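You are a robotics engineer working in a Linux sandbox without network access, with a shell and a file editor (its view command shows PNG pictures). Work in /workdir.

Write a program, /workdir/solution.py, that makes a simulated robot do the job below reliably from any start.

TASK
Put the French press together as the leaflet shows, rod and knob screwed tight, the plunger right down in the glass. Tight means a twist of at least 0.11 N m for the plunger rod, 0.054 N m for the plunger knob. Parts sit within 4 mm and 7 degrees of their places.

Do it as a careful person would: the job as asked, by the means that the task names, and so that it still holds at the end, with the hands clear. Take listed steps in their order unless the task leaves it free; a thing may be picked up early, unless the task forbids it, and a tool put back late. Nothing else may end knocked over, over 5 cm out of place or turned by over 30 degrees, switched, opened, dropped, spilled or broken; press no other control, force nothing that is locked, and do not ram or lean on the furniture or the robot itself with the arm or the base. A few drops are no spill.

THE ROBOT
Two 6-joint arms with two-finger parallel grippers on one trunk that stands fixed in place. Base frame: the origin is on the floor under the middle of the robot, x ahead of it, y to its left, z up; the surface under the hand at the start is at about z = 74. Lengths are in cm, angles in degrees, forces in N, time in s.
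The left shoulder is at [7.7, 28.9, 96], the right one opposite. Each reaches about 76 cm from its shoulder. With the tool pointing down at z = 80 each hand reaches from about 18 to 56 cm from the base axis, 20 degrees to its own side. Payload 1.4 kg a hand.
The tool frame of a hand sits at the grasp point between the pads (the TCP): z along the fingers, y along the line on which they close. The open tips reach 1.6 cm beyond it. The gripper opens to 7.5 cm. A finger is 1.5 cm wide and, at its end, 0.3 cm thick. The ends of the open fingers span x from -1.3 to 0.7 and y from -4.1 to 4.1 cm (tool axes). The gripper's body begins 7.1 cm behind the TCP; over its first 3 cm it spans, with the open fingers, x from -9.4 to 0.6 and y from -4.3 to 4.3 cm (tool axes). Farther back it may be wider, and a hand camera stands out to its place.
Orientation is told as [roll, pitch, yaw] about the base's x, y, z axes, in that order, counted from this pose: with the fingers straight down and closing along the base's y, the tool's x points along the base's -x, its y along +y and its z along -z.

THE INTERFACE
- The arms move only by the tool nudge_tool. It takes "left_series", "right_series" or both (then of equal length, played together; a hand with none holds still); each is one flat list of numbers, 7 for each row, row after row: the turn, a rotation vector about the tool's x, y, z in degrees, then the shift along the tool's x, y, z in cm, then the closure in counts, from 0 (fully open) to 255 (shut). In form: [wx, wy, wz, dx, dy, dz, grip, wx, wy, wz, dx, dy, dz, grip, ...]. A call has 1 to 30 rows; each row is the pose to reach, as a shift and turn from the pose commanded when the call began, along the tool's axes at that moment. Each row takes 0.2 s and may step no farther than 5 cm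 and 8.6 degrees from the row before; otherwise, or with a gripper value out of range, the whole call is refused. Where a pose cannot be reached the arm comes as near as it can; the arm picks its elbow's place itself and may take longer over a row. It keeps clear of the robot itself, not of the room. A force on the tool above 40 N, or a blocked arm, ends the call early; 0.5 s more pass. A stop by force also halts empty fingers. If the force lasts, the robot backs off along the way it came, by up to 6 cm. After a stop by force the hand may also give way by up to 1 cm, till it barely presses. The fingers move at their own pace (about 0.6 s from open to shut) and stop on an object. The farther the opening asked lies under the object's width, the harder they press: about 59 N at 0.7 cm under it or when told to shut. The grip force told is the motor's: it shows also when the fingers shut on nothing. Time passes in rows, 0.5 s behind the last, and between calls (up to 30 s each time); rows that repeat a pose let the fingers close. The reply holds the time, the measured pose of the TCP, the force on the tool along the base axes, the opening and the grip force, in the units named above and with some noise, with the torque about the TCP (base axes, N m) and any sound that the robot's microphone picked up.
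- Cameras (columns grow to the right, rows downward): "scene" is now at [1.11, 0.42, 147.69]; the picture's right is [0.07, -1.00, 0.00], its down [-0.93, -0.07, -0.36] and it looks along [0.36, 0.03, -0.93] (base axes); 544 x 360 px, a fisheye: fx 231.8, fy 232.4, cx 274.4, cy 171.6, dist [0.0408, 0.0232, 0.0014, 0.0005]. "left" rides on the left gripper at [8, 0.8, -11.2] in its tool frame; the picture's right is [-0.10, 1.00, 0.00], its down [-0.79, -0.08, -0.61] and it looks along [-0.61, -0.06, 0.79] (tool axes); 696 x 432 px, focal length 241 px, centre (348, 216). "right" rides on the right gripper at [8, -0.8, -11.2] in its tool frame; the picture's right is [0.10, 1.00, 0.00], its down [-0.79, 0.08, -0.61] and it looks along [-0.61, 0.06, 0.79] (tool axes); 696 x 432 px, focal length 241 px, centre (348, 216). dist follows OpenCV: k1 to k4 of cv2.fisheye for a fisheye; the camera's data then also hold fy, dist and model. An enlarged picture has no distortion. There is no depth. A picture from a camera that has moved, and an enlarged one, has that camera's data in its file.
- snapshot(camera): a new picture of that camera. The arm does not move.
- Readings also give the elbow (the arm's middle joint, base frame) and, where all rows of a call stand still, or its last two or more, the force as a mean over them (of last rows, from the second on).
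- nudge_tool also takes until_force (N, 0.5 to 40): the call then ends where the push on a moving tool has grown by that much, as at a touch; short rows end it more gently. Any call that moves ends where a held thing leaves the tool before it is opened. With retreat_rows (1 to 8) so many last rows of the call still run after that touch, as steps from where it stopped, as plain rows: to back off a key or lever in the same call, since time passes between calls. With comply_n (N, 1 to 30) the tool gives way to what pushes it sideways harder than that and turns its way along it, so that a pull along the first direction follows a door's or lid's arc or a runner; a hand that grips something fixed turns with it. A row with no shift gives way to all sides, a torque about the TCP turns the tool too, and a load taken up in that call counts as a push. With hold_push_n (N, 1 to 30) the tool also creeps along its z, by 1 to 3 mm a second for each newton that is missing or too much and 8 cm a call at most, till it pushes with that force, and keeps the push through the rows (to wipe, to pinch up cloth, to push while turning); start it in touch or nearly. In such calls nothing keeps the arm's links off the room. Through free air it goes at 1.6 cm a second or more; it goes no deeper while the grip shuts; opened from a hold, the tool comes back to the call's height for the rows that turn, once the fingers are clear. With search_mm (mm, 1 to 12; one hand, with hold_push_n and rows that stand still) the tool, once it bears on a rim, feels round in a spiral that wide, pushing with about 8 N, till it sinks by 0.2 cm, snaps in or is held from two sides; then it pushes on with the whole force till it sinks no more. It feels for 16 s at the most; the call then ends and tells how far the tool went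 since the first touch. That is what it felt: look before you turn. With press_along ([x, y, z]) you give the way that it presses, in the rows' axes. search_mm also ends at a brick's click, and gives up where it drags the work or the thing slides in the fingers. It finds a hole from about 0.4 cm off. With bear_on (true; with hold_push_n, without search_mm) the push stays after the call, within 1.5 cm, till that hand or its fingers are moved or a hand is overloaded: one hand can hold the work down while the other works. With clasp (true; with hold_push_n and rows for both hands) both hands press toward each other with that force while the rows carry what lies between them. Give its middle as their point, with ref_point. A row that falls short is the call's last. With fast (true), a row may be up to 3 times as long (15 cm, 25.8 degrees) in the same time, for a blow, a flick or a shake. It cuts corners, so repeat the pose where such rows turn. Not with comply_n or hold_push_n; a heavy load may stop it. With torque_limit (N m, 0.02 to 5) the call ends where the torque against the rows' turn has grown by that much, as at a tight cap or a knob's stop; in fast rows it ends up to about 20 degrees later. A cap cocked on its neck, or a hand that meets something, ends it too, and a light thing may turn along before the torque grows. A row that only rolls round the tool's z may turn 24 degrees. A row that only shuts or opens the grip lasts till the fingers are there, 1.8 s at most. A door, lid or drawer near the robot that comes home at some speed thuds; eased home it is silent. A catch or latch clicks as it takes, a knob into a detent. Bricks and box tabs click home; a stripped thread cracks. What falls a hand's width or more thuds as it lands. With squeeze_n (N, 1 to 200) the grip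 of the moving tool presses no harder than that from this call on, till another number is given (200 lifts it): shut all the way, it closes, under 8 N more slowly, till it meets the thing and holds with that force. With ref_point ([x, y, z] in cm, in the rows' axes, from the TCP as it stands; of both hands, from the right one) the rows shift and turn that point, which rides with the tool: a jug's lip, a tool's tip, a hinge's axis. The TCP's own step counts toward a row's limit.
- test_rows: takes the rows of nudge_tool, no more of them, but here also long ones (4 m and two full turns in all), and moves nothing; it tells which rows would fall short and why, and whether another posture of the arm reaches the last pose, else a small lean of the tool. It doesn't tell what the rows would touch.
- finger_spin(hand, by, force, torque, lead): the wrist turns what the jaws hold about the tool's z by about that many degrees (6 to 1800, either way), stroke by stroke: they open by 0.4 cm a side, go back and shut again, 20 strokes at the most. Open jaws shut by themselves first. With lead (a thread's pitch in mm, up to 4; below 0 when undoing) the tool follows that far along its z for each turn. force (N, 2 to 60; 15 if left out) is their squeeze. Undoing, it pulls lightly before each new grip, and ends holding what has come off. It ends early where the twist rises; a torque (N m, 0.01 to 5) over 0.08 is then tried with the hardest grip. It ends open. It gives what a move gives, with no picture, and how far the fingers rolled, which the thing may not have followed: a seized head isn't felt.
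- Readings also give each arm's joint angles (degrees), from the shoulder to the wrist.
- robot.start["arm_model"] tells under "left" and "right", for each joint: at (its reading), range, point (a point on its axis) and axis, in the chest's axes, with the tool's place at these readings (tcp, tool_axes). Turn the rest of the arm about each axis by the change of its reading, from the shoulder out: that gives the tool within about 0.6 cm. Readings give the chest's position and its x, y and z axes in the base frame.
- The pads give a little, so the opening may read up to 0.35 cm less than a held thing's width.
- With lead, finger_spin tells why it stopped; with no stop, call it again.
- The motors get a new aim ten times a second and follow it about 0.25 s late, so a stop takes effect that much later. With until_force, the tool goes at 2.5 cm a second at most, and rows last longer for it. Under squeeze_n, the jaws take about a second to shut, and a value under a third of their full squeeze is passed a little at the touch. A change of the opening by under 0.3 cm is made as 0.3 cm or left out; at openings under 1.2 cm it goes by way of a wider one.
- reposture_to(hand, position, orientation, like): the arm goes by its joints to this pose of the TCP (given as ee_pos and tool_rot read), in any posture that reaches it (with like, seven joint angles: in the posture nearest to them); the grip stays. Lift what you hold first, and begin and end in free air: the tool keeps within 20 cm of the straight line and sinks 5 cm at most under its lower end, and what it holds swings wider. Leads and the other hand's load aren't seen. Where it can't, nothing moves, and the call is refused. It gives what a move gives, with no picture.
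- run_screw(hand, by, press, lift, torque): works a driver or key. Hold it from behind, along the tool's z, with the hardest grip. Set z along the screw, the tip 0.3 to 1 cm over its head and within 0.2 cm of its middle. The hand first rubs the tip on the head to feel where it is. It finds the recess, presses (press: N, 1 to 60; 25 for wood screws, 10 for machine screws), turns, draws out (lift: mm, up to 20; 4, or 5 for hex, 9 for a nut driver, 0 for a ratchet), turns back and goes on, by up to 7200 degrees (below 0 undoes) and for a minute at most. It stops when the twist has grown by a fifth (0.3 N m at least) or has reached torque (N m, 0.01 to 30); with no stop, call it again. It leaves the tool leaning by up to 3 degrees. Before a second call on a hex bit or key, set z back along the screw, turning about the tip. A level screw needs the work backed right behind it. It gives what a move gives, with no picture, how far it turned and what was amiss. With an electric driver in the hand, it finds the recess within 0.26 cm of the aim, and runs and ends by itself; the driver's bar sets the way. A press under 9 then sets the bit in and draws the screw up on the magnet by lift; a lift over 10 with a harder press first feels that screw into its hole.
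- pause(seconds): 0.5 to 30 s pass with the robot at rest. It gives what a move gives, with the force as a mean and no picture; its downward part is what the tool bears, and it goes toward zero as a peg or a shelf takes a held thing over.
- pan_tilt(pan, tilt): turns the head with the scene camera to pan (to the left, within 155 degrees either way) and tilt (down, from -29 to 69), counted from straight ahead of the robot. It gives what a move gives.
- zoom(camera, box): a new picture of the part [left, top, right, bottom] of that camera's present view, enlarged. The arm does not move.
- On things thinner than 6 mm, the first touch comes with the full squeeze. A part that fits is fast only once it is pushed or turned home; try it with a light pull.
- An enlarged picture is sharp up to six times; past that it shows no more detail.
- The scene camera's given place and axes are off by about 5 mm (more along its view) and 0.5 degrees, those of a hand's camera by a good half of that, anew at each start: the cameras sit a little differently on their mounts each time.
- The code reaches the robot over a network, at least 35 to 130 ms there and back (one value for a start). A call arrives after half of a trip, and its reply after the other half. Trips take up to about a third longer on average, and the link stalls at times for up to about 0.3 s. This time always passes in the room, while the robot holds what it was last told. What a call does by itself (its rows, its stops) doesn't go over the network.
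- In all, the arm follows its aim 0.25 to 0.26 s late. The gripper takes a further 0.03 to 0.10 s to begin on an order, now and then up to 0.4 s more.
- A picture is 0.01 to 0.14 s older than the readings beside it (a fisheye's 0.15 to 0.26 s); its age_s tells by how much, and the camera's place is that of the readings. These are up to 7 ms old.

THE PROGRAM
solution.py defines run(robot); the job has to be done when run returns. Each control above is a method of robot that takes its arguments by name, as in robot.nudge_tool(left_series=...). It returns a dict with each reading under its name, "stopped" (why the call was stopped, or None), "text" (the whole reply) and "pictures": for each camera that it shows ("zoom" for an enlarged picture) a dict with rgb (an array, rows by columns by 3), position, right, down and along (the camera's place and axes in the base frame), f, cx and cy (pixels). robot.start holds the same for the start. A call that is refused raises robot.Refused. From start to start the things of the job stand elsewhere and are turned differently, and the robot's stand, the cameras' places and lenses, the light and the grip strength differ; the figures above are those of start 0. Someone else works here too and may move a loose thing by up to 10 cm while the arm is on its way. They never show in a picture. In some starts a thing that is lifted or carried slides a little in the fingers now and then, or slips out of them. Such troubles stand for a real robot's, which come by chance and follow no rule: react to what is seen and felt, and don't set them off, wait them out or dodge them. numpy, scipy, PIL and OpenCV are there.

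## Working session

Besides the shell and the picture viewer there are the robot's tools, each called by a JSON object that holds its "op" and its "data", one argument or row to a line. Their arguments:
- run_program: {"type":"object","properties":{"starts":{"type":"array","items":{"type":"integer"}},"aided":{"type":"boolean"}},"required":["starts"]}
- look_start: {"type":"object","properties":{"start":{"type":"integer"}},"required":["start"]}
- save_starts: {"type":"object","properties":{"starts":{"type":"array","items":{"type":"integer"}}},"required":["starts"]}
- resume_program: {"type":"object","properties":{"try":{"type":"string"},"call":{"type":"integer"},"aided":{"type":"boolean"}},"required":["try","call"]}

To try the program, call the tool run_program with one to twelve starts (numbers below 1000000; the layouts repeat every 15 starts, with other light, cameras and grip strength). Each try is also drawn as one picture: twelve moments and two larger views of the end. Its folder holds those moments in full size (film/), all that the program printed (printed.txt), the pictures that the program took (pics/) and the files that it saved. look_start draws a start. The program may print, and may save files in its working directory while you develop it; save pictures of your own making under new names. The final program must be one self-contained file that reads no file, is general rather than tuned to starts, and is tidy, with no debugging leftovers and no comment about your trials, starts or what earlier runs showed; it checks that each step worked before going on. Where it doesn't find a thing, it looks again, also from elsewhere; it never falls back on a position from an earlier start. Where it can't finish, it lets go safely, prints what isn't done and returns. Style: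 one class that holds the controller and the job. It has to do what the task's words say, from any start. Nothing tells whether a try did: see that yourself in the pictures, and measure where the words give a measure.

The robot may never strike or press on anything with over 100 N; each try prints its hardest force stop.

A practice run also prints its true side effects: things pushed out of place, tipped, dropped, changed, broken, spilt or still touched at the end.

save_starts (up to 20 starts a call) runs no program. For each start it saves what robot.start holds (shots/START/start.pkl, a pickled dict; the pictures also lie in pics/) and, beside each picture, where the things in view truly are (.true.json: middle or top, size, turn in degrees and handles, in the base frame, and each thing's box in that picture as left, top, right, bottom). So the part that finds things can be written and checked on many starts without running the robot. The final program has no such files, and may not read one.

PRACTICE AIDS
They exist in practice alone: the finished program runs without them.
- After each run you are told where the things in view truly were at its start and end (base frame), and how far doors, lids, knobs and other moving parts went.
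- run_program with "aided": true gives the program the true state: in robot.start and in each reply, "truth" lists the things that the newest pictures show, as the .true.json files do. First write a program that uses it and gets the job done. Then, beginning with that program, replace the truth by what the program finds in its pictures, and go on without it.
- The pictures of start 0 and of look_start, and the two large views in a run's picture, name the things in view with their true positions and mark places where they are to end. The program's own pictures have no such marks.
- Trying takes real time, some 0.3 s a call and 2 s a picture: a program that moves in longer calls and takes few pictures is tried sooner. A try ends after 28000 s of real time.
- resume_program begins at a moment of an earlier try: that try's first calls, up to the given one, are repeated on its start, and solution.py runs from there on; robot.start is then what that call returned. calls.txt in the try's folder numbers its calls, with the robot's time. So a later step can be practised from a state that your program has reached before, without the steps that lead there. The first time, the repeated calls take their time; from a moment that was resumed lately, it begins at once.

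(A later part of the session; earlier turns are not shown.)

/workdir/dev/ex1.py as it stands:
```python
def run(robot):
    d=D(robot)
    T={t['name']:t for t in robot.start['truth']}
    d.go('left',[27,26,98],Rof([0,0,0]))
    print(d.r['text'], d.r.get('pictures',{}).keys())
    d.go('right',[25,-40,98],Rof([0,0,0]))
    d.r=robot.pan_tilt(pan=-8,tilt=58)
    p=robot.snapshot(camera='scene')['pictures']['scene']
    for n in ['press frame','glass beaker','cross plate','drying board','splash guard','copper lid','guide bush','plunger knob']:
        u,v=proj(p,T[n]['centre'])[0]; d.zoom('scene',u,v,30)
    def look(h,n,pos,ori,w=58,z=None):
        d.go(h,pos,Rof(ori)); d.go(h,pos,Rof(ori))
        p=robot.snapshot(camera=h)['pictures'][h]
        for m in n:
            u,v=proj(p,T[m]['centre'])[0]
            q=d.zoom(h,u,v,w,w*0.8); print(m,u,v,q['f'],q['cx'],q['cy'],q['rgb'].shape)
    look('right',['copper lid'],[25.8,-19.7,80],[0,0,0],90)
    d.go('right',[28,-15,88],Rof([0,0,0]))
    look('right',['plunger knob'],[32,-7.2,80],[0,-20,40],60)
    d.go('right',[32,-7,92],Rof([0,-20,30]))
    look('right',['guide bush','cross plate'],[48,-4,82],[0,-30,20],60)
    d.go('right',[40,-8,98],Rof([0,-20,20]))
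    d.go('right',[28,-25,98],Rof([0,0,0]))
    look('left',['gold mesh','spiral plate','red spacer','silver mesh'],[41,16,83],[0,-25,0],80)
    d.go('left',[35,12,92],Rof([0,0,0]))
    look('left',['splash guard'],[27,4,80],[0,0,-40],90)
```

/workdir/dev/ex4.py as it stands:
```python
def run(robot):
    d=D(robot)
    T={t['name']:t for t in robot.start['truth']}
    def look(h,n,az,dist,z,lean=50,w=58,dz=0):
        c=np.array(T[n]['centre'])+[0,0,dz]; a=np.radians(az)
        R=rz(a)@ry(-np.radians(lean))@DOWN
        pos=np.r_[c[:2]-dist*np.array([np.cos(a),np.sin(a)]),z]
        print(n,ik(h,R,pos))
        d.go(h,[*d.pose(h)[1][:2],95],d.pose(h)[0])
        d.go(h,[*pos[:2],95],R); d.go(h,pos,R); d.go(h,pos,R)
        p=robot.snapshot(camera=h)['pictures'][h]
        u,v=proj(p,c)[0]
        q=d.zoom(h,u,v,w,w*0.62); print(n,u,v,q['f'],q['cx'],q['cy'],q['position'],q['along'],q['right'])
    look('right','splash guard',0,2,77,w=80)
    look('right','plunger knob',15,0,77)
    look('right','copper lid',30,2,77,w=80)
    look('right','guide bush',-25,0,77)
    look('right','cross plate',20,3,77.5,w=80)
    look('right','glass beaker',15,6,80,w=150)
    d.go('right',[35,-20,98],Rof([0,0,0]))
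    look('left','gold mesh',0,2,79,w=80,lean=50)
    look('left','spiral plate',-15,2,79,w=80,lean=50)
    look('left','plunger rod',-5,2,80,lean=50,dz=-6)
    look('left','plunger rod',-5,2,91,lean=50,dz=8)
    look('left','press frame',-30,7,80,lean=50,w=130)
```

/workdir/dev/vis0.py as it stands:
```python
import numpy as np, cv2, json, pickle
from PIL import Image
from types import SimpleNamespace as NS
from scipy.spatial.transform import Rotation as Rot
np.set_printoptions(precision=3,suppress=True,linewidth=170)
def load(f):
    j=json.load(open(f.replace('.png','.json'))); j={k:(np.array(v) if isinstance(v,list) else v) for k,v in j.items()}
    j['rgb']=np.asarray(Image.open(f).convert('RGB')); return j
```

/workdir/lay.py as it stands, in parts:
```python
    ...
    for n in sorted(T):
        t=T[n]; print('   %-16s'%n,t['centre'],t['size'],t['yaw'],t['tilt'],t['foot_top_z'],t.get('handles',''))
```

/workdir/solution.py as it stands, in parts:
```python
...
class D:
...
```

View /tmp/a.png

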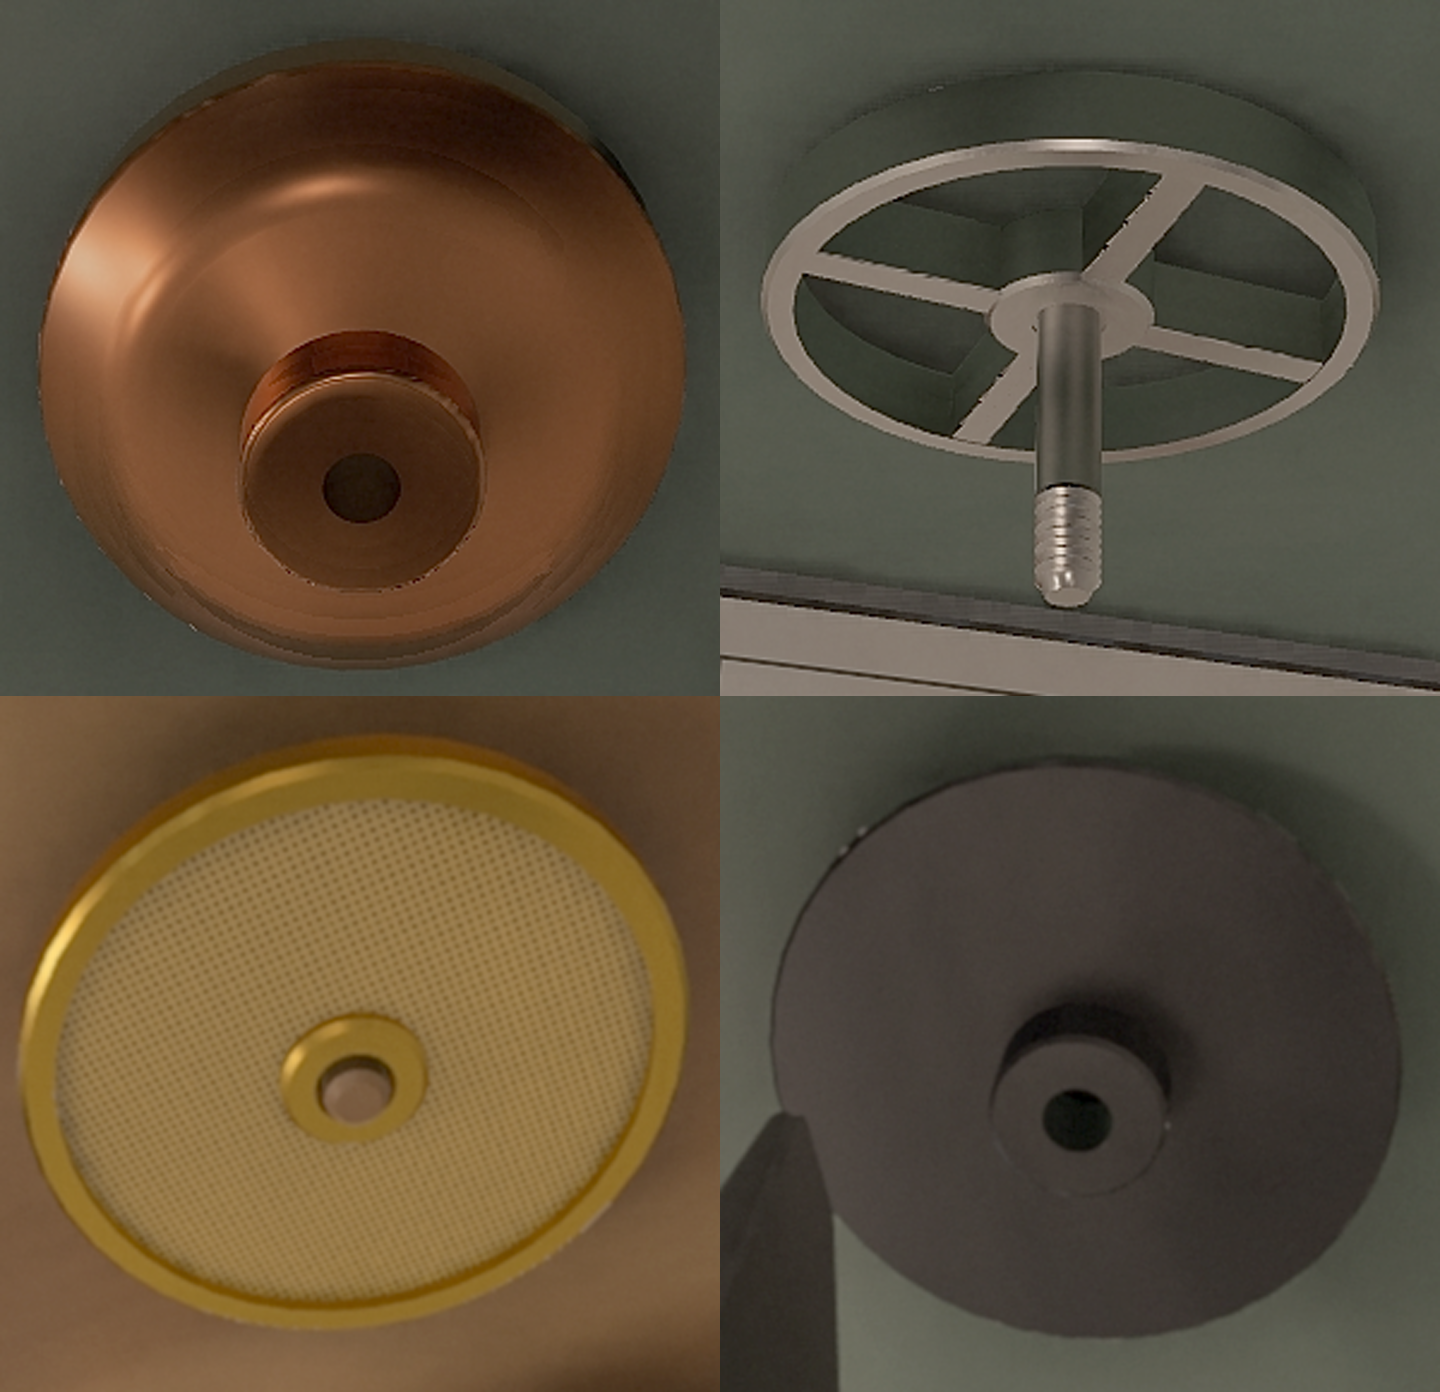

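```bash
cd /workdir/dev; cat > vis1.py <<'E'
Z=np.array([0.,0,1])
def unit(v): return v/np.linalg.norm(v,axis=-1,keepdims=True)
def shape(solid,rings,clear=False): return NS(solid=np.array(solid,float),rings=np.array(rings,float),clear=clear)
SHAPES={
 'cross':shape([(2.89,0),(2.89,.75),(2.84,.8),(.3,.8),(.3,3.47),(.17,3.6)],[(2.89,0),(2.89,.75),(2.6,.8),(.75,.8),(.17,3.6)]),
 'silver':shape([(2.89,0),(2.89,.35),(2.84,.4)],[(2.89,.05),(2.89,.35),(2.6,.4),(.65,.35),(.35,.4)]),
 'red':shape([(2.89,0),(2.89,.35),(2.84,.4)],[(2.89,.05),(2.89,.35),(2.4,.4),(.7,.4),(.35,.4)]),
 'spiral':shape([(2.89,0),(2.89,.55),(2.84,.6)],[(2.89,.05),(2.89,.55),(2.3,.6),(1.05,.6),(.35,.6)]),
 'guard':shape([(2.9,0),(2.9,1.2),(3.29,1.2),(3.29,1.45),(.8,1.5),(.8,2.35),(.75,2.4)],[(3.29,1.45),(.8,1.5),(.8,2.35),(.34,2.4)]),
 'lid':shape([(3.24,0),(3.24,.6),(2.4,1.5),(1.1,1.8),(1.1,2.65),(1.05,2.7)],[(3.24,0),(3.24,.6),(1.1,1.8),(1.1,2.65),(.34,2.7)]),
 'bush':shape([(.78,0),(.78,.85),(.73,.9)],[(.78,0),(.78,.85),(.34,.9)]),
 'knob':shape([(.85,0),(.85,1.4),(1.33,1.6),(1.33,2.4),(1.2,2.65),(.5,3)],[(.85,0),(1.33,1.6),(1.33,2.4)]),
 'rod':shape([(.8,0),(.8,2.15),(.3,2.5),(.3,16.57),(.17,16.7)],[(.8,0),(.8,1.4),(.8,2.15),(.17,16.7)]),
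 'glass':shape([(3.3,0),(3.3,12.2)],[(3.3,12.2),(3.1,12.2),(3.2,.2)],True),
 'frame':shape([(3.65,0),(3.65,1.9),(0,1.9),(0,7.4),(3.65,7.4),(3.65,8.8)],[(3.65,0),(3.65,1.9),(3.65,7.4),(3.65,8.8),(3.45,8.8)]),
}
SHAPES['gold']=SHAPES['silver']
def body(name,p,a=Z,sig=(0,0,0,0)): return NS(name=name,shape=SHAPES[name],p=np.array(p,float),a=np.array(a,float),sig=sig)
def camera(d,sig=(0,0),pivot=None): return NS(R=np.array([d['right'],d['down'],d['along']]).T,t=np.array(d['position'],float),sig=sig,pivot=pivot)
def picture(d,cam=None):
    return NS(cam=cam or camera(d),f=d['f'],c=np.array([d['cx']-.5,d['cy']-.5]),img=np.sqrt(d['rgb'].astype(np.float32)+4)*16,rgb=d['rgb'],mask=None,cache={})
def project(pic,P):
    v=(P-pic.cam.t)@pic.cam.R
    return v[...,:2]/np.maximum(v[...,2:],.5)*pic.f+pic.c,v[...,2]
def hidden(b,P,eye,margin):
    s=b.shape.solid;k=np.nonzero(np.diff(s[:,1])>1e-6)[0]
    r0,z0,r1,z1=s[k,0],s[k,1],s[k+1,0],s[k+1,1]
    o=P-b.p;d=unit(eye-P);oz=o@b.a;dz=d@b.a;dz=np.where(abs(dz)<1e-4,1e-4,dz)
    o=o-oz[:,None]*b.a;d=d-dz[:,None]*b.a;h=np.linalg.norm(d,axis=1)+1e-6
    oz,dz,h=oz[:,None],dz[:,None],h[:,None]
    ta,tb=(z0-oz)/dz,(z1-oz)/dz;lo=np.maximum(np.minimum(ta,tb),.04);hi=np.maximum(ta,tb)
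    t0=-(o*d).sum(1)[:,None]/h**2;rho2=np.maximum((o*o).sum(1)[:,None]-(t0*h)**2,0)
    slope=(r1-r0)/(z1-z0);g=np.clip(slope*dz/h,-.9999,.9999)
    t=np.clip(t0+g*np.sqrt(rho2/(1-g*g))/h,lo,np.maximum(hi,lo))
    gap=np.sqrt(rho2+((t-t0)*h)**2)-(r0+slope*(oz+t*dz-z0))
    return ((hi>lo)&(gap<margin)).any(1)
def edges(pic,b,others=(),step=5):
    eye=pic.cam.t;o=eye-b.p;h=o@b.a;e1=o-h*b.a;d=np.linalg.norm(e1)+1e-6;e1=e1/d;e2=np.cross(b.a,e1)
    scale=pic.f/max((b.p+b.a*b.shape.solid[-1,1]/2-eye)@pic.cam.R[:,2],4)
    P,N,I=[],[],[]
    for i,(r,z) in enumerate(b.shape.rings):
        n=int(np.clip(2*np.pi*r*scale/step,14,90));t=(np.arange(n)+.5)*2*np.pi/n
        u=np.cos(t)[:,None]*e1+np.sin(t)[:,None]*e2;p=b.p+z*b.a+r*u
        P.append(p);N.append(unit(np.cross(np.cross(b.a,u),eye-p)));I.append(np.full(n,i))
    for i,((r0,z0),(r1,z1)) in enumerate(zip(b.shape.solid,b.shape.solid[1:])):
        L=np.hypot(r1-r0,z1-z0)
        if z1-z0<.1 or r0==0: continue
        nr,nz=(z1-z0)/L,(r0-r1)/L;c=(r0-nz*(h-z0)/nr)/d
        n=int(min(L*scale*d/np.linalg.norm(o)/step,40))
        if abs(c)>.97 or n<1: continue
        k=((np.arange(n)+.5)/n)[:,None]
        for s in (-1,1):
            u=c*e1+s*np.sqrt(1-c*c)*e2
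            P.append(b.p+(z0+k*(z1-z0))*b.a+(r0+k*(r1-r0))*u);N.append(np.tile(nr*u+nz*b.a,(n,1)));I.append(np.full(n,100+i))
    P,N,I=np.vstack(P),np.vstack(N),np.concatenate(I)
    uv,depth=project(pic,P);H,W=pic.img.shape[:2]
    ok=(depth>2)&(uv>2).all(1)&(uv<[W-3,H-3]).all(1)
    if not b.shape.clear: ok&=~hidden(b,P,eye,-.012)
    for x in others:
        if x is not b and not x.shape.clear: ok&=~hidden(x,P,eye,.02)
    if pic.mask is not None: ok[ok]=pic.mask[uv[ok,1].astype(int),uv[ok,0].astype(int)]==0
    n2=(N@pic.cam.R)[:,:2];m=np.linalg.norm(n2,axis=1)
    return NS(P=P[ok],N=(N*(pic.f/depth/m)[:,None])[ok],uv=uv[ok],n=(n2/m[:,None])[ok],id=I[ok])
def blurred(pic,s):
    if s not in pic.cache:
        im=cv2.GaussianBlur(pic.img,(0,0),s);g=np.linalg.norm(im[::3,2::3]-im[::3,:-2:3],axis=2)/2
        pic.cache[s]=im,float(np.percentile(g,40))
    return pic.cache[s]
def peaks(pic,e,reach):
    blur=.8 if reach<=4 else 1.2 if reach<=8 else 2.
    im,noise=blurred(pic,blur);ds=max(.5,reach/12);s=np.arange(-reach-2*ds,reach+2.01*ds,ds)
    t=e.n[:,::-1]*[1,-1];prof=0
    for k in (-2,-1,0,1,2):
        xy=((e.uv+k*t*blur*1.2)[:,None]+s[None,:,None]*e.n[:,None]).astype(np.float32)
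        prof=prof+cv2.remap(im,xy,None,cv2.INTER_CUBIC,borderMode=cv2.BORDER_REPLICATE)/5
    g=np.linalg.norm(prof[:,2:]-prof[:,:-2],axis=2)/(2*ds)
    a,b,c=g[:,:-2],g[:,1:-1],g[:,2:]
    pos=s[2:-2]+ds*np.clip(.5*(a-c)/np.minimum(a-2*b+c,-1e-6),-.5,.5)
    g0=2.5*noise+1.5/blur
    return pos,np.where((b>=a)&(b>c),b**2/(b**2+g0**2)*(.75+.25*b/(b+4*g0)),0)**2
def fit(pics,bodies,reaches=(6,3,2),blockers=()):
    cams=list({id(p.cam):p.cam for p in pics}.values());n=6*(len(bodies)+len(cams))
    sig=np.concatenate([[np.radians(b.sig[3])]*3+list(b.sig[:3]) for b in bodies]+[[np.radians(c.sig[0])]*3+[c.sig[1]]*3 for c in cams])+1e-6
    total=np.zeros(n);everything=list(bodies)+list(blockers)
    for reach in reaches:
        J,S,Wt,own=[],[],[],[]
        for pic in pics:
            k=6*(len(bodies)+[id(c) for c in cams].index(id(pic.cam)));piv=pic.cam.t if pic.cam.pivot is None else pic.cam.pivot
            for i,b in enumerate(bodies):
                e=edges(pic,b,everything)
                if len(e.P)<3: continue
                s,w=peaks(pic,e,reach);j=np.zeros((len(s),n))
                j[:,6*i:6*i+3]=np.cross(e.P-b.p,e.N);j[:,6*i+3:6*i+6]=e.N
                j[:,k:k+3]=-np.cross(e.P-piv,e.N);j[:,k+3:k+6]=-e.N
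                J.append(j);S.append(s);Wt.append(w);own.append(np.full(len(s),i))
        if not J:
            for b in bodies: b.score,b.count=0.,0
            return
        J,S,Wt,own=np.vstack(J),np.vstack(S),np.vstack(Wt),np.concatenate(own);x=np.zeros(n)
        for width in reach*np.array([.6,.6,.5,.5,.4,.4,.33,.33,.33]):
            k=Wt*np.exp(-.5*((S-(J@x)[:,None])/width)**2);tot=k.sum(1);w=tot/(tot+.25)/(2.5*width)**2
            A=J.T@(J*w[:,None])+np.diag(sig**-2.)
            x=np.linalg.solve(A,J.T@(w*(k*S).sum(1)/(tot+1e-9))-total/sig**2)
        total+=x;cov=np.linalg.inv(A)
        hit=np.sqrt(Wt*np.exp(-((S-(J@x)[:,None])/1.5)**2)).max(1)
        for i,b in enumerate(bodies):
            b.a=Rot.from_rotvec(x[6*i:6*i+3]).apply(b.a);b.p=b.p+x[6*i+3:6*i+6]
            b.count=int((own==i).sum());b.score=float(hit[own==i].mean()) if b.count else 0.;b.cov=cov[6*i:6*i+6,6*i:6*i+6]
        for i,c in enumerate(cams,len(bodies)):
            R=Rot.from_rotvec(x[6*i:6*i+3]).as_matrix();piv=c.t if c.pivot is None else c.pivot
            c.t=piv+R@(c.t-piv)+x[6*i+3:6*i+6];c.R=R@c.R;c.cov=cov[6*i:6*i+6,6*i:6*i+6]
def oriented(pic,shrink,spread):
    key=(shrink,spread)
    if key not in pic.cache:
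        im=cv2.GaussianBlur(pic.img,(0,0),.7*shrink+.2)[::shrink,::shrink]
        gx,gy=cv2.Sobel(im,cv2.CV_32F,1,0)/8,cv2.Sobel(im,cv2.CV_32F,0,1)/8
        xx,xy,yy=(gx*gx).sum(2),(gx*gy).sum(2),(gy*gy).sum(2);m=xx+yy
        g0=2.5*np.sqrt(np.percentile(m,40))+1.5;maps=[]
        near=cv2.dilate(m,np.ones((3,3)))
        for a in np.arange(8)*np.pi/8:
            c,s=np.cos(a),np.sin(a);g=c*c*xx+2*c*s*xy+s*s*yy
            r=((g/(m+1e-6))**4*g/(g+g0**2)*(m/(near+1e-6))).astype(np.float32)
            r=cv2.dilate(r,np.ones((2*spread+1,)*2));r=r-.6*cv2.blur(r,(6*spread+9,)*2)
            r[[0,-1]]=0;r[:,[0,-1]]=0;maps.append(r)
        pic.cache[key]=np.array(maps)
    return pic.cache[key]
def match(pic,uv,n,shrink,spread):
    maps=oriented(pic,shrink,spread);o=np.round(np.arctan2(n[:,1],n[:,0])*8/np.pi).astype(int)%8
    u=np.clip((uv[...,0]/shrink+.5).astype(int),0,maps.shape[2]-1);v=np.clip((uv[...,1]/shrink+.5).astype(int),0,maps.shape[1]-1)
    return maps[o,v,u].mean(-1)
def shift_search(pic,b,px,shrink=2,depths=(0,)):
    best=None;p0=b.p.copy();mid=p0+b.a*b.shape.solid[-1,1]/2;ray=unit(mid-pic.cam.t)
    g=np.arange(-px,px+1,shrink);G=np.stack(np.meshgrid(g,g),-1).reshape(-1,2)
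    for d in depths:
        b.p=p0+d*ray;e=edges(pic,b,step=8)
        if len(e.P)<5: continue
        s=match(pic,e.uv+G[:,None],e.n,shrink,1);k=s.argmax()
        if best is None or s[k]>best[0]: best=s[k],b.p+pic.cam.R[:,:2]@G[k]*((mid+d*ray-pic.cam.t)@pic.cam.R[:,2])/pic.f
    b.p=best[1] if best else p0
    return best[0] if best else 0
def draw(pic,bodies,s=2,g=.65,crop=False):
    im=cv2.resize((255*(pic.rgb/255.)**g).astype('uint8'),None,fx=s,fy=s,interpolation=cv2.INTER_CUBIC);U=[]
    for b in bodies:
        uv=(edges(pic,b,bodies).uv+.5)*s-.5;U.append(uv)
        for u,v in uv: cv2.circle(im,(int(u*16),int(v*16)),14,(0,255,255),-1,cv2.LINE_AA,4)
    if crop:
        U=np.vstack(U);a=np.maximum(U.min(0)-20,0).astype(int);c=(U.max(0)+20).astype(int);im=im[a[1]:c[1],a[0]:c[0]]
    return im
def sheet(ims,cols,f='/tmp/a.png',size=None):
    if size: ims=[cv2.resize(i,None,fx=min(size[0]/i.shape[1],size[1]/i.shape[0]),fy=min(size[0]/i.shape[1],size[1]/i.shape[0]),interpolation=cv2.INTER_AREA) for i in ims]
    h=max(i.shape[0] for i in ims);w=max(i.shape[1] for i in ims);W=np.zeros((h*((len(ims)+cols-1)//cols),w*cols,3),'uint8')
    for k,i in enumerate(ims): W[(k//cols)*h:(k//cols)*h+i.shape[0],(k%cols)*w:(k%cols)*w+i.shape[1]]=i
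    Image.fromarray(W).save(f)
NAMES={'cross plate':'cross','silver mesh':'silver','red spacer':'red','gold mesh':'gold','spiral plate':'spiral','splash guard':'guard','copper lid':'lid','guide bush':'bush','plunger rod':'rod','plunger knob':'knob','glass beaker':'glass','press frame':'frame'}
def truthfeet(T):
    o={}
    for t in T:
        if t['name'] in NAMES:
            p=np.array([*t['centre'][:2],t['foot_top_z'][0]])
            if t['name']=='press frame': a=np.radians(t['yaw']);p[:2]-=2.45*np.array([np.cos(a),np.sin(a)])
            o[NAMES[t['name']]]=p
    return o
def truth_of(s):
    import glob
    return truthfeet([t for f in glob.glob(f'/workdir/shots/{s}/pics/*.true.json') for t in json.load(open(f))['things']])
def rot_search(pic,bodies,pivot,span=9,step=1.,shrink=2,spread=2):
    E=[edges(pic,b,bodies,step=9) for b in bodies];P=np.vstack([e.P for e in E]);n=np.vstack([e.n for e in E])
    k=np.linspace(0,len(P)-1,min(len(P),300)).astype(int);P,n=P[k],n[k]
    g=np.radians(np.arange(-span,span+.01,step));w=np.stack(np.meshgrid(g,g,g),-1).reshape(-1,3);R=Rot.from_rotvec(w).as_matrix()
    s=match(pic,project(pic,(P-pivot)@R+pivot)[0],n,shrink,spread);k=s.argmax()
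    pic.cam.R=R[k]@pic.cam.R;pic.cam.t=pivot+R[k]@(pic.cam.t-pivot);return s[k],np.degrees(w[k])
E
cat > t1.py <<'E'
exec(open('vis0.py').read());exec(open('vis1.py').read())
T=truth_of(0);ims=[]
for i,ns in [(6,['frame','bush']),(7,['glass']),(8,['cross']),(9,['silver','gold','red','spiral','rod']),(10,['guard']),(11,['lid']),(13,['knob'])]:
    pic=picture(load(f'../runs/006_start0/pics/{i:03d}_zoom.png'));B=[body(n,T[n],sig=(1,1,.01,0)) for n in ns]
    for b in B: s=shift_search(pic,b,30,1)
    fit([pic],B,(3,2))
    for b in B: print(b.name,round(s,2),b.p-T[b.name],round(b.score,2))
    ims.append(draw(pic,B,3,crop=True))
sheet(ims,4,size=(480,560))
E
python3 t1.py
```

```text
frame 0.66 [-0.26  -0.06  -0.177] 0.57
bush 0.66 [-0.381 -0.085 -0.215] 0.86
glass 0.42 [-0.449  0.172 -0.308] 0.54
cross 0.46 [-0.449 -0.084 -0.262] 0.73
silver 0.5 [-0.387 -0.367 -0.187] 0.69
gold 0.5 [-0.291 -0.282 -0.177] 0.65
red 0.5 [-0.336 -0.195 -0.19 ] 0.7
spiral 0.5 [-0.281 -0.22  -0.158] 0.66
rod 0.5 [-0.472 -0.263 -0.249] 0.75
guard 0.54 [-0.2   -0.192 -0.103] 0.73
lid 0.49 [-0.163  0.002 -0.105] 0.67
knob 0.47 [-0.2   -0.106 -0.124] 0.7
```

View /tmp/a.png

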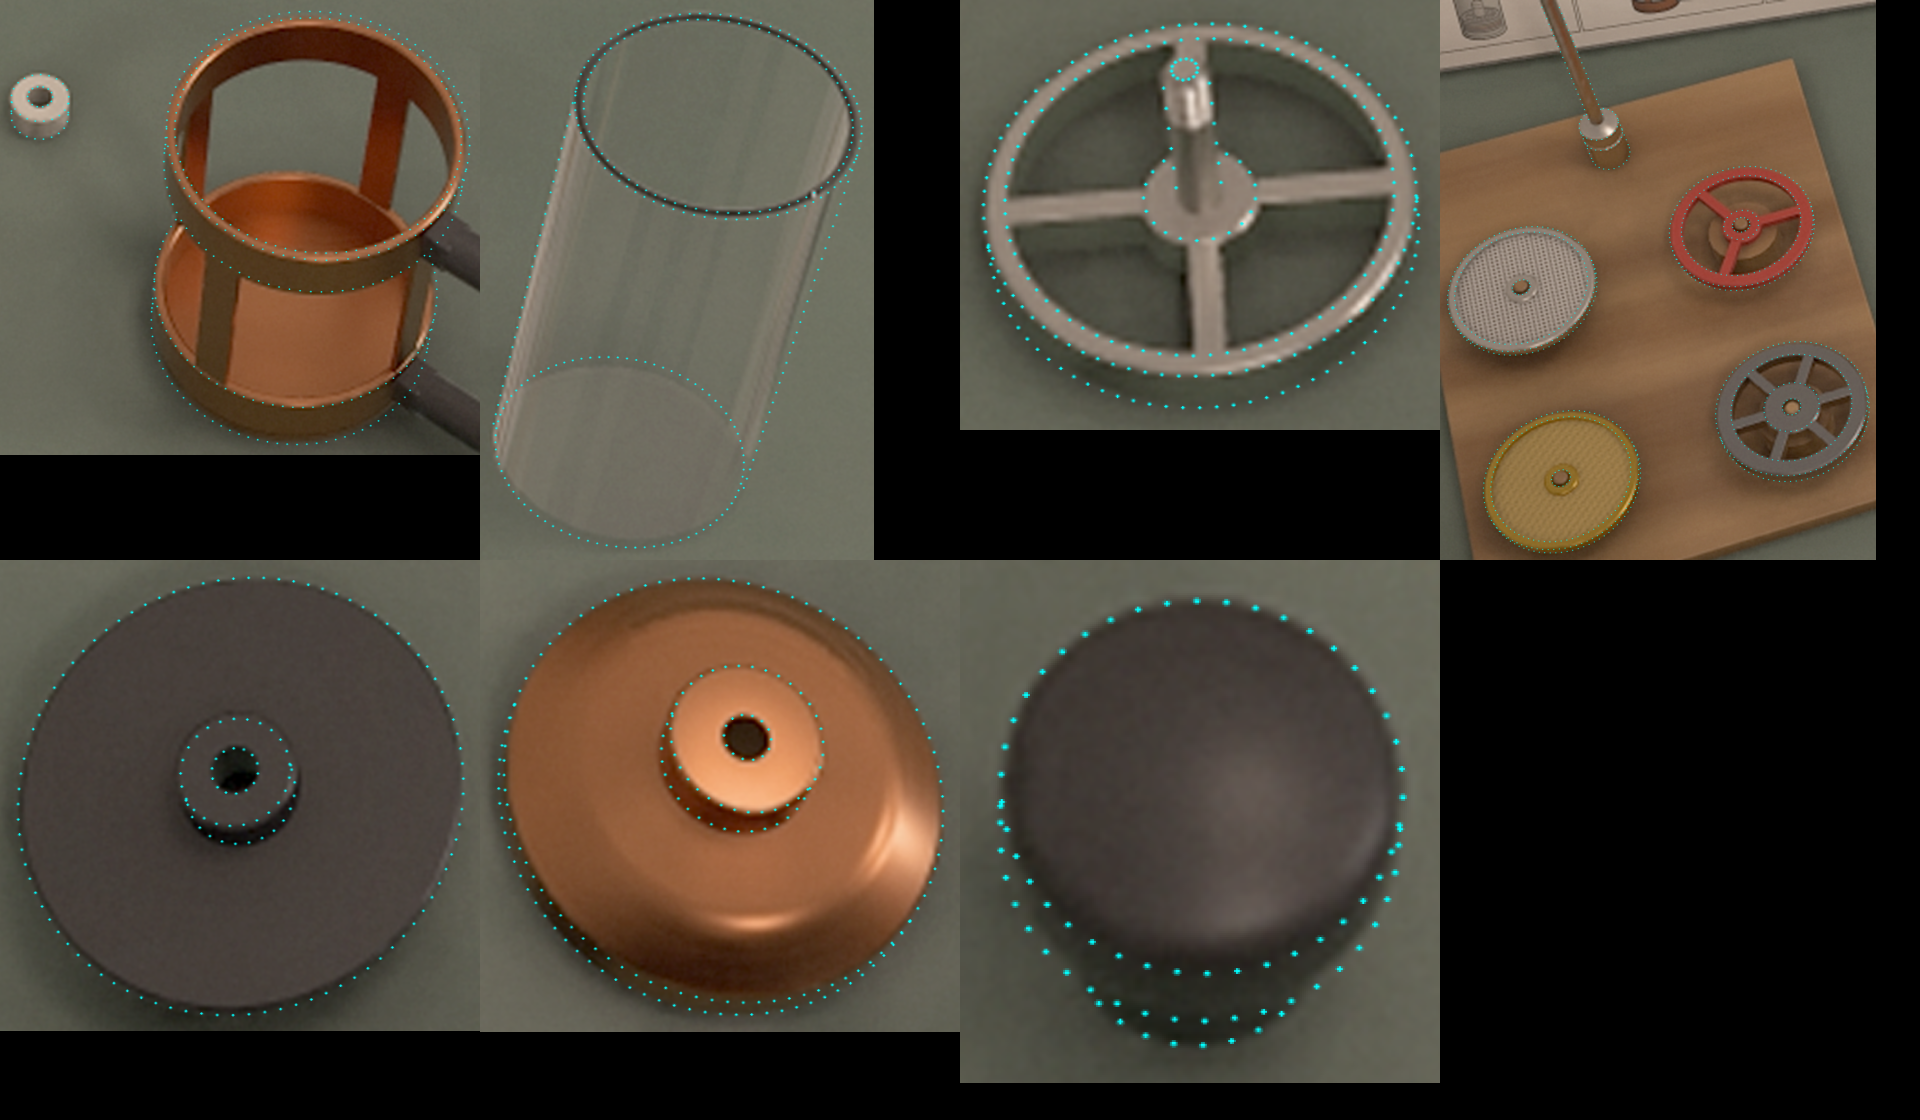

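```bash
cd /workdir/dev; cat > mot1.py <<'E'
SIDE={'left':1,'right':-1};OTHER={'left':'right','right':'left'}
DOWN=np.diag([-1.,1,-1]);TABLE=74.
UP=26.4; FORE=np.array([24.5,0,6.0]); WR=7.4; TIP=np.array([4.4,0,16.63])
LO=np.array([-148,-88,2,-88,2,-118.]);HI=np.array([173,118,175,88,178,118.])
STICK=np.array([.23,.7,.4,.22,.33,.28])
def turn(axis,deg):
    a=np.radians(deg);c,s=np.cos(a),np.sin(a);R=np.zeros(np.shape(a)+(3,3));i,j=(axis+1)%3,(axis+2)%3
    R[...,axis,axis]=1;R[...,i,i]=c;R[...,j,j]=c;R[...,i,j]=-s;R[...,j,i]=s
    return R
def attitude(heading,lean=0,roll=0): return turn(2,heading)@turn(1,-lean)@turn(0,roll)@DOWN
def chain(h,q):
    s=SIDE[h];q=np.asarray(q,float);R=turn(2,-s*q[...,0]);p1=np.array([6,30*s,96.])+2*R[...,0]
    R=R@turn(1,q[...,1]);p2=p1+UP*R[...,2]
    R=R@turn(1,q[...,2]-90);p3=p2+R@FORE
    R=R@turn(1,q[...,3]-90);p4=p3-WR*R[...,2];p5=p4+4.5*R[...,0]
    R=R@turn(0,s*(q[...,4]-90))@turn(2,s*q[...,5])@DOWN
    return R,p4+R@TIP,(p1,p2,p3,p4,p5)
def fk(h,q): return chain(h,q)[:2]
def ik(h,R,p,margin=2.):
    s=SIDE[h];w=p-R@TIP-[6,30*s,96.]
    az=np.degrees(np.arctan2(w[1],w[0]));Rl=turn(2,-az)@R@DOWN;w=turn(2,-az)@w
    phi=np.degrees(np.arctan2(Rl[0,2],Rl[2,2]));M=turn(1,-phi)@Rl
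    b=np.degrees(np.arctan2(-M[1,2],M[2,2]));c=np.degrees(np.arctan2(-M[0,1],M[0,0]))
    j=w+WR*turn(1,phi)[:,2]-[2,0,0];L=np.hypot(FORE[0],FORE[2])
    k=(j[0]**2+j[2]**2-UP*UP-L*L)/(2*UP*L)
    if abs(k)>=1: return None
    e=np.arccos(k);a1=np.degrees(np.arctan2(j[0],j[2])-np.arctan2(L*np.sin(e),UP+L*np.cos(e)))
    a2=np.degrees(e-np.arctan2(FORE[0],FORE[2]))
    q=np.array([-s*az,a1,a2+90,phi-a1-a2+90,s*b+90,s*c])
    return q if (q>LO+margin).all() and (q<HI-margin).all() else None
def hand_balls(h,opening):
    B=[]
    for z,x0,x1,t in ((1.3,-.15,.15,.3),(.6,-.5,.15,.35),(-.3,-1.1,.1,.45),(-1.5,-2,0,.6),(-2.8,-3,-.1,.75),(-4.3,-4.3,-.3,1.),(-6.1,-8.2,-.6,1.3)):
        for x in np.linspace(x0,x1,int((x1-x0)/(1.6*t))+2): B+=[(x,s*(opening/2+t-.1),z,t) for s in (-1,1)]
    B+=[(x,y,-8.6,1.8) for x in np.linspace(-7.9,-.9,4) for y in np.linspace(-3.4,3.4,4)]
    B+=[(-4.4,0,-12,3.3),(-4.4,0,-16,3.5),(8.6,.85*SIDE[h],-12.1,2.1)]+[(x,.6*SIDE[h],-12.2,1.) for x in (0,1.5,3,4.5,6)]
    return np.array(B)
def arm_balls(h,q,tool):
    R,p,(p1,p2,p3,p4,p5)=chain(h,np.atleast_2d(q))
    A=[p1+(p2-p1)*k for k in (.3,.55,.8,1)]+[p2+(p3-p2)*k for k in (.2,.4,.6,.8,1)]+[(p3+p5)/2,p5]
    return np.concatenate([p[:,None]+tool[:,:3]@R.transpose(0,2,1),np.stack(A,1)],1),np.r_[tool[:,3],[5]*4,5.5,5,4.5,4.5,4.5,4,4]
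def joints(r,h): return np.array(r[h+'_joint angles'])[[0,1,3,4,5,6]]
def Rof(rpy): return Rot.from_euler('xyz',rpy,degrees=True).as_matrix()@DOWN
def rpy(R): return Rot.from_matrix(R@DOWN).as_euler('xyz',degrees=True)
def measured(r,h):
    q=joints(r,h);R,p=fk(h,q);J=(fk(h,q+.01*np.eye(6))[1]-p).T*100
    return q+J.T@np.linalg.solve(J@J.T+.25*np.eye(3),np.array(r[h+'_ee_pos'])-p)
E
cat > ex5.py <<'E'
def run(robot):
    rng=np.random.default_rng(1)
    T={t['name']:t for t in robot.start['truth']};F=truthfeet(robot.start['truth'])
    log=[];cmd={}
    park={'left':[22,29,98],'right':[18,-49,98]}
    def repos(h,R,p):
        r=robot.reposture_to(hand=h,position=[float(x) for x in p],orientation=[float(x) for x in rpy(R)]);cmd[h]=(R,np.array(p,float));return r
    r=repos('left',attitude(0),park['left']);r=repos('right',attitude(-60),park['right'])
    def clear(h,Q):
        C,rad=arm_balls(h,Q,hand_balls(h,7.5));d=[(C[...,2]-TABLE-rad).min()-2,(41-C[...,1]-rad).min(),(62-C[...,0]-rad).min(),(C[...,1]+C[...,2]*0+200).min()]
        for n,p in F.items():
            s=SHAPES[n].solid;R=s[:,0].max()+(5 if n=='frame' else 0)
            d.append((np.hypot(np.maximum(np.linalg.norm(C[...,:2]-p[:2],axis=-1)-R,0),np.maximum(C[...,2]-p[2]-s[-1,1],0))-rad).min()-1)
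        d.append((np.hypot(np.maximum(C[...,1]+42,0),np.maximum(C[...,2]-82,0))-rad).min())
        o=OTHER[h];D,rd=arm_balls(o,ik(o,*cmd[o]),hand_balls(o,7.5))
        d.append((np.linalg.norm(C[:,:,None]-D[0],axis=-1)-rad[:,None]-rd).min()-1)
        return min(d)
    def path(h,q0,q1):
        n=int(max(abs(q1-q0).max()/4,3));return q0+(q1-q0)*(.5-.5*np.cos(np.pi*np.arange(1,n+1)/n))[:,None]
    def send(h,Q):
        for i in range(0,len(Q),30):
            R0,p0=cmd[h];rows=[]
            for q in Q[i:i+30]:
                R,p=fk(h,q);rows+=[*Rot.from_matrix(R0.T@R).as_rotvec(degrees=True),*(R0.T@(p-p0)),0]
            r=robot.nudge_tool(**{h+'_series':[float(x) for x in rows]});cmd[h]=(R,p)
            if r['stopped']: print(r['stopped']);raise SystemExit
        return r
    P=np.array(list(F.values()))
    for h in SIDE:
        q0=qp=ik(h,*cmd[h]);seq=[]
        while len(seq)<26:
            p=np.array([rng.uniform(22,50),SIDE[h]*rng.uniform(-12,30),rng.uniform(80,102)]);R=attitude(rng.uniform(-100,100),rng.uniform(-15,45),rng.uniform(-10,10));q=ik(h,R,p,6)
            if q is None: continue
            c=p+R@[8,0,-11.2];d=unit(P-c);a=R@[-.61,0,.79];dn=R@[-.79,0,-.61]
            if ((d@a>.65)&(abs(d@dn)<.55)&(d@dn<.05)).sum()<5: continue
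            Q=path(h,q0,q)
            if clear(h,Q)<1.5: continue
            if len(seq)==25 and clear(h,path(h,q,qp))<.3: continue
            seq.append(Q);q0=q
        for Q in seq:
            r=send(h,np.vstack([Q,Q[-1:]]));s=robot.snapshot(camera=h);log.append((h,Q[-1],Q[-1]-Q[0],{k:v for k,v in r.items() if k.startswith(h)},s['pictures'][h],s['truth']))
        send(h,path(h,q0,qp))
    pickle.dump(log,open('log.pkl','wb'))
E
cat vis0.py vis1.py mot1.py ex5.py > ../solution.py
```

```text
(no output)
```

{"op": "run_program", "data": {
  "starts": [0,4,3],
  "aided": true
}}

```text
start 0: the program crashed; ended at 3 s after 3 calls; force stops 0; side effects: none; picture: runs/010_start0/film.png
truly, at the start (base frame, cm): press frame middle [45.4, -16.9, 78.4], turned -138.0 degrees; glass beaker middle [62.4, -31.6, 80.1], turned 131.0 degrees; cross plate middle [56.6, -0.8, 75.8], turned 88.0 degrees; silver mesh middle [49.7, 19.9, 76.2], turned -79.0 degrees; red spacer middle [51.4, 11.0, 76.2], turned -79.0 degrees; gold mesh middle [40.9, 18.1, 76.2], turned -79.0 degrees; spiral plate middle [42.6, 9.3, 76.3], turned -79.0 degrees; splash guard middle [27.0, 4.1, 75.2], turned 120.0 degrees; copper lid middle [25.8, -19.7, 75.3], turned -129.0 degrees; guide bush middle [54.9, -9.7, 74.4], turned -10.0 degrees; plunger rod middle [57.0, 16.7, 83.1], turned -169.0 degrees; plunger knob middle [33.6, -7.2, 75.5], turned 25.0 degrees; drying board middle [48.6, 15.1, 75.3], turned -79.0 degrees; press leaflet middle [73.5, 6.4, 87.3], turned -87.0 degrees
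truly, at the end (base frame, cm): press frame middle [45.4, -16.9, 78.4], turned -138.0 degrees; glass beaker middle [62.4, -31.6, 80.1], turned 131.0 degrees; cross plate middle [56.6, -0.8, 75.8], turned 88.0 degrees; silver mesh middle [49.7, 19.9, 76.2], turned -79.0 degrees; red spacer middle [51.4, 11.0, 76.2], turned -79.0 degrees; gold mesh middle [40.9, 18.1, 76.2], turned -79.0 degrees; spiral plate middle [42.6, 9.3, 76.3], turned -79.0 degrees; splash guard middle [27.0, 4.1, 75.2], turned 120.0 degrees; copper lid middle [25.8, -19.7, 75.3], turned -129.0 degrees; plunger rod middle [57.0, 16.7, 83.1], turned -169.0 degrees; plunger knob middle [33.6, -7.2, 75.5], turned 25.0 degrees; price sign middle [28.0, -57.0, 77.0], turned -86.0 degrees; slate middle [44.0, -56.0, 74.7], turned -90.0 degrees; drying board middle [48.6, 15.1, 75.3], turned -79.0 degrees
Traceback (most recent call last):
  File "solution.py", line 267, in run
    r=send(h,np.vstack([Q,Q[-1:]]));s=robot.snapshot(camera=h);log.append((h,Q[-1],Q[-1]-Q[0],{k:v for k,v in r.items() if k.startswith(h)},s['pictures'][h],s['truth']))
  File "solution.py", line 251, in send
    r=robot.nudge_tool(**{h+'_series':[float(x) for x in rows]});cmd[h]=(R,p)
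Refused: row 7 steps farther than a row can; nothing moved

start 4: the program crashed; ended at 3 s after 3 calls; force stops 0; side effects: none; picture: runs/010_start4/film.png
truly, at the start (base frame, cm): press frame middle [69.0, -14.8, 78.4], turned 74.0 degrees; glass beaker middle [49.3, -25.8, 80.1], turned -71.0 degrees; cross plate middle [63.2, -3.1, 75.8], turned -3.0 degrees; silver mesh middle [52.4, 24.9, 76.2], turned -120.0 degrees; red spacer middle [48.0, 17.1, 76.2], turned -120.0 degrees; gold mesh middle [44.6, 29.4, 76.2], turned -120.0 degrees; spiral plate middle [40.2, 21.6, 76.3], turned -120.0 degrees; splash guard middle [52.1, -6.8, 75.2], turned 19.0 degrees; copper lid middle [50.4, -40.3, 75.3], turned -46.0 degrees; guide bush middle [31.5, -10.6, 74.4], turned 101.0 degrees; plunger rod middle [55.8, 17.8, 83.1], turned 150.0 degrees; plunger knob middle [42.8, -16.3, 75.5], turned -121.0 degrees; drying board middle [48.5, 22.0, 75.3], turned -120.0 degrees
truly, at the end (base frame, cm): press frame middle [69.0, -14.8, 78.4], turned 74.0 degrees; glass beaker middle [49.3, -25.8, 80.1], turned -71.0 degrees; cross plate middle [63.2, -3.1, 75.8], turned -3.0 degrees; silver mesh middle [52.4, 24.9, 76.2], turned -120.0 degrees; red spacer middle [48.0, 17.1, 76.2], turned -120.0 degrees; gold mesh middle [44.6, 29.4, 76.2], turned -120.0 degrees; spiral plate middle [40.2, 21.6, 76.3], turned -120.0 degrees; splash guard middle [52.1, -6.8, 75.2], turned 19.0 degrees; copper lid middle [50.4, -40.3, 75.3], turned -46.0 degrees; guide bush middle [31.5, -10.6, 74.4], turned 101.0 degrees; plunger rod middle [55.8, 17.8, 83.1], turned 150.0 degrees; plunger knob middle [42.8, -16.3, 75.5], turned -121.0 degrees; price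 sign middle [38.0, -57.0, 77.0], turned -86.0 degrees; drying board middle [48.5, 22.0, 75.3], turned -120.0 degrees; slate middle [54.0, -56.0, 74.7], turned -90.0 degrees
Traceback (most recent call last):
  File "solution.py", line 267, in run
    r=send(h,np.vstack([Q,Q[-1:]]));s=robot.snapshot(camera=h);log.append((h,Q[-1],Q[-1]-Q[0],{k:v for k,v in r.items() if k.startswith(h)},s['pictures'][h],s['truth']))
  File "solution.py", line 251, in send
    r=robot.nudge_tool(**{h+'_series':[float(x) for x in rows]});cmd[h]=(R,p)
Refused: row 7 steps farther than a row can; nothing moved

start 3: the program crashed; ended at 2 s after 3 calls; force stops 0; side effects: none; picture: runs/010_start3/film.png
truly, at the start (base frame, cm): press frame middle [57.8, -4.6, 78.4], turned -144.0 degrees; glass beaker middle [49.7, -23.9, 80.1], turned -59.0 degrees; cross plate middle [62.3, -26.3, 75.8], turned 56.0 degrees; silver mesh middle [55.4, 26.4, 76.2], turned -86.0 degrees; red spacer middle [56.0, 17.4, 76.2], turned -86.0 degrees; gold mesh middle [46.4, 25.7, 76.2], turned -86.0 degrees; spiral plate middle [47.0, 16.8, 76.3], turned -86.0 degrees; splash guard middle [31.4, -23.2, 75.2], turned -71.0 degrees; copper lid middle [36.4, 1.1, 75.3], turned 96.0 degrees; guide bush middle [46.1, -11.2, 74.4], turned 26.0 degrees; plunger rod middle [62.2, 22.3, 83.1], turned -176.0 degrees; plunger knob middle [29.3, -14.4, 75.5], turned -153.0 degrees; price sign middle [33.0, -57.0, 77.0], turned -86.0 degrees; drying board middle [53.7, 21.7, 75.3], turned -86.0 degrees; slate middle [49.0, -56.0, 74.7], turned -90.0 degrees
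truly, at the end (base frame, cm): press frame middle [57.8, -4.6, 78.4], turned -144.0 degrees; glass beaker middle [49.7, -23.9, 80.1], turned -59.0 degrees; cross plate middle [62.3, -26.3, 75.8], turned 56.0 degrees; silver mesh middle [55.4, 26.4, 76.2], turned -86.0 degrees; red spacer middle [56.0, 17.4, 76.2], turned -86.0 degrees; gold mesh middle [46.4, 25.7, 76.2], turned -86.0 degrees; spiral plate middle [47.0, 16.8, 76.3], turned -86.0 degrees; splash guard middle [31.4, -23.2, 75.2], turned -71.0 degrees; copper lid middle [36.4, 1.1, 75.3], turned 96.0 degrees; guide bush middle [46.1, -11.2, 74.4], turned 26.0 degrees; plunger rod middle [62.2, 22.3, 83.1], turned -176.0 degrees; plunger knob middle [29.3, -14.4, 75.5], turned -153.0 degrees; price sign middle [33.0, -57.0, 77.0], turned -86.0 degrees; slate middle [49.0, -56.0, 74.7], turned -90.0 degrees; drying board middle [53.7, 21.7, 75.3], turned -86.0 degrees
Traceback (most recent call last):
  File "solution.py", line 267, in run
    r=send(h,np.vstack([Q,Q[-1:]]));s=robot.snapshot(camera=h);log.append((h,Q[-1],Q[-1]-Q[0],{k:v for k,v in r.items() if k.startswith(h)},s['pictures'][h],s['truth']))
  File "solution.py", line 251, in send
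    r=robot.nudge_tool(**{h+'_series':[float(x) for x in rows]});cmd[h]=(R,p)
Refused: row 7 steps farther than a row can; nothing moved
```

```bash
cd /workdir/dev; python3 - <<'E'
s=open('ex5.py').read()
s=s.replace("n=int(max(abs(q1-q0).max()/4,3));","R,p=fk(h,np.linspace(q0,q1,21));n=int(max(20*np.degrees(Rot.from_matrix(R[1:]@R[:-1].transpose(0,2,1)).magnitude().max())/5,20*np.linalg.norm(np.diff(p,axis=0),axis=1).max()/2.5,3))+1;")
open('ex5.py','w').write(s)
E
cat vis0.py vis1.py mot1.py ex5.py > ../solution.py
```

```text
(no output)
```

{"op": "run_program", "data": {
  "starts": [0,4],
  "aided": true
}}

```text
start 0: the program ran to its end; ended at 210 s after 111 calls; force stops 0; side effects: none; picture: runs/011_start0/film.png
truly, at the start (base frame, cm): press frame middle [45.4, -16.9, 78.4], turned -138.0 degrees; glass beaker middle [62.4, -31.6, 80.1], turned 131.0 degrees; cross plate middle [56.6, -0.8, 75.8], turned 88.0 degrees; silver mesh middle [49.7, 19.9, 76.2], turned -79.0 degrees; red spacer middle [51.4, 11.0, 76.2], turned -79.0 degrees; gold mesh middle [40.9, 18.1, 76.2], turned -79.0 degrees; spiral plate middle [42.6, 9.3, 76.3], turned -79.0 degrees; splash guard middle [27.0, 4.1, 75.2], turned 120.0 degrees; copper lid middle [25.8, -19.7, 75.3], turned -129.0 degrees; guide bush middle [54.9, -9.7, 74.4], turned -10.0 degrees; plunger rod middle [57.0, 16.7, 83.1], turned -169.0 degrees; plunger knob middle [33.6, -7.2, 75.5], turned 25.0 degrees; drying board middle [48.6, 15.1, 75.3], turned -79.0 degrees; press leaflet middle [73.5, 6.4, 87.3], turned -87.0 degrees
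truly, at the end (base frame, cm): press frame middle [45.4, -16.9, 78.4], turned -138.0 degrees; glass beaker middle [62.4, -31.6, 80.1], turned 131.0 degrees; cross plate middle [56.6, -0.8, 75.8], turned 88.0 degrees; silver mesh middle [49.7, 19.9, 76.2], turned -79.0 degrees; red spacer middle [51.4, 11.0, 76.2], turned -79.0 degrees; gold mesh middle [40.9, 18.1, 76.2], turned -79.0 degrees; spiral plate middle [42.6, 9.3, 76.3], turned -79.0 degrees; splash guard middle [27.0, 4.1, 75.2], turned 120.0 degrees; copper lid middle [25.8, -19.7, 75.3], turned -129.0 degrees; plunger rod middle [57.0, 16.7, 83.1], turned -169.0 degrees; plunger knob middle [33.6, -7.2, 75.5], turned 25.0 degrees; price sign middle [28.0, -57.0, 77.0], turned -86.0 degrees; slate middle [44.0, -56.0, 74.7], turned -90.0 degrees; drying board middle [48.6, 15.1, 75.3], turned -79.0 degrees

start 4: the program ran to its end; ended at 203 s after 109 calls; force stops 0; side effects: none; picture: runs/011_start4/film.png
truly, at the start (base frame, cm): press frame middle [69.0, -14.8, 78.4], turned 74.0 degrees; glass beaker middle [49.3, -25.8, 80.1], turned -71.0 degrees; cross plate middle [63.2, -3.1, 75.8], turned -3.0 degrees; silver mesh middle [52.4, 24.9, 76.2], turned -120.0 degrees; red spacer middle [48.0, 17.1, 76.2], turned -120.0 degrees; gold mesh middle [44.6, 29.4, 76.2], turned -120.0 degrees; spiral plate middle [40.2, 21.6, 76.3], turned -120.0 degrees; splash guard middle [52.1, -6.8, 75.2], turned 19.0 degrees; copper lid middle [50.4, -40.3, 75.3], turned -46.0 degrees; guide bush middle [31.5, -10.6, 74.4], turned 101.0 degrees; plunger rod middle [55.8, 17.8, 83.1], turned 150.0 degrees; plunger knob middle [42.8, -16.3, 75.5], turned -121.0 degrees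; drying board middle [48.5, 22.0, 75.3], turned -120.0 degrees
truly, at the end (base frame, cm): press frame middle [69.0, -14.8, 78.4], turned 74.0 degrees; glass beaker middle [49.3, -25.8, 80.1], turned -71.0 degrees; cross plate middle [63.2, -3.1, 75.8], turned -3.0 degrees; silver mesh middle [52.4, 24.9, 76.2], turned -120.0 degrees; red spacer middle [48.0, 17.1, 76.2], turned -120.0 degrees; gold mesh middle [44.6, 29.4, 76.2], turned -120.0 degrees; spiral plate middle [40.2, 21.6, 76.3], turned -120.0 degrees; splash guard middle [52.1, -6.8, 75.2], turned 19.0 degrees; copper lid middle [50.4, -40.3, 75.3], turned -46.0 degrees; guide bush middle [31.5, -10.6, 74.4], turned 101.0 degrees; plunger rod middle [55.8, 17.8, 83.1], turned 150.0 degrees; plunger knob middle [42.8, -16.3, 75.5], turned -121.0 degrees; price sign middle [38.0, -57.0, 77.0], turned -86.0 degrees; drying board middle [48.5, 22.0, 75.3], turned -120.0 degrees; slate middle [54.0, -56.0, 74.7], turned -90.0 degrees
```

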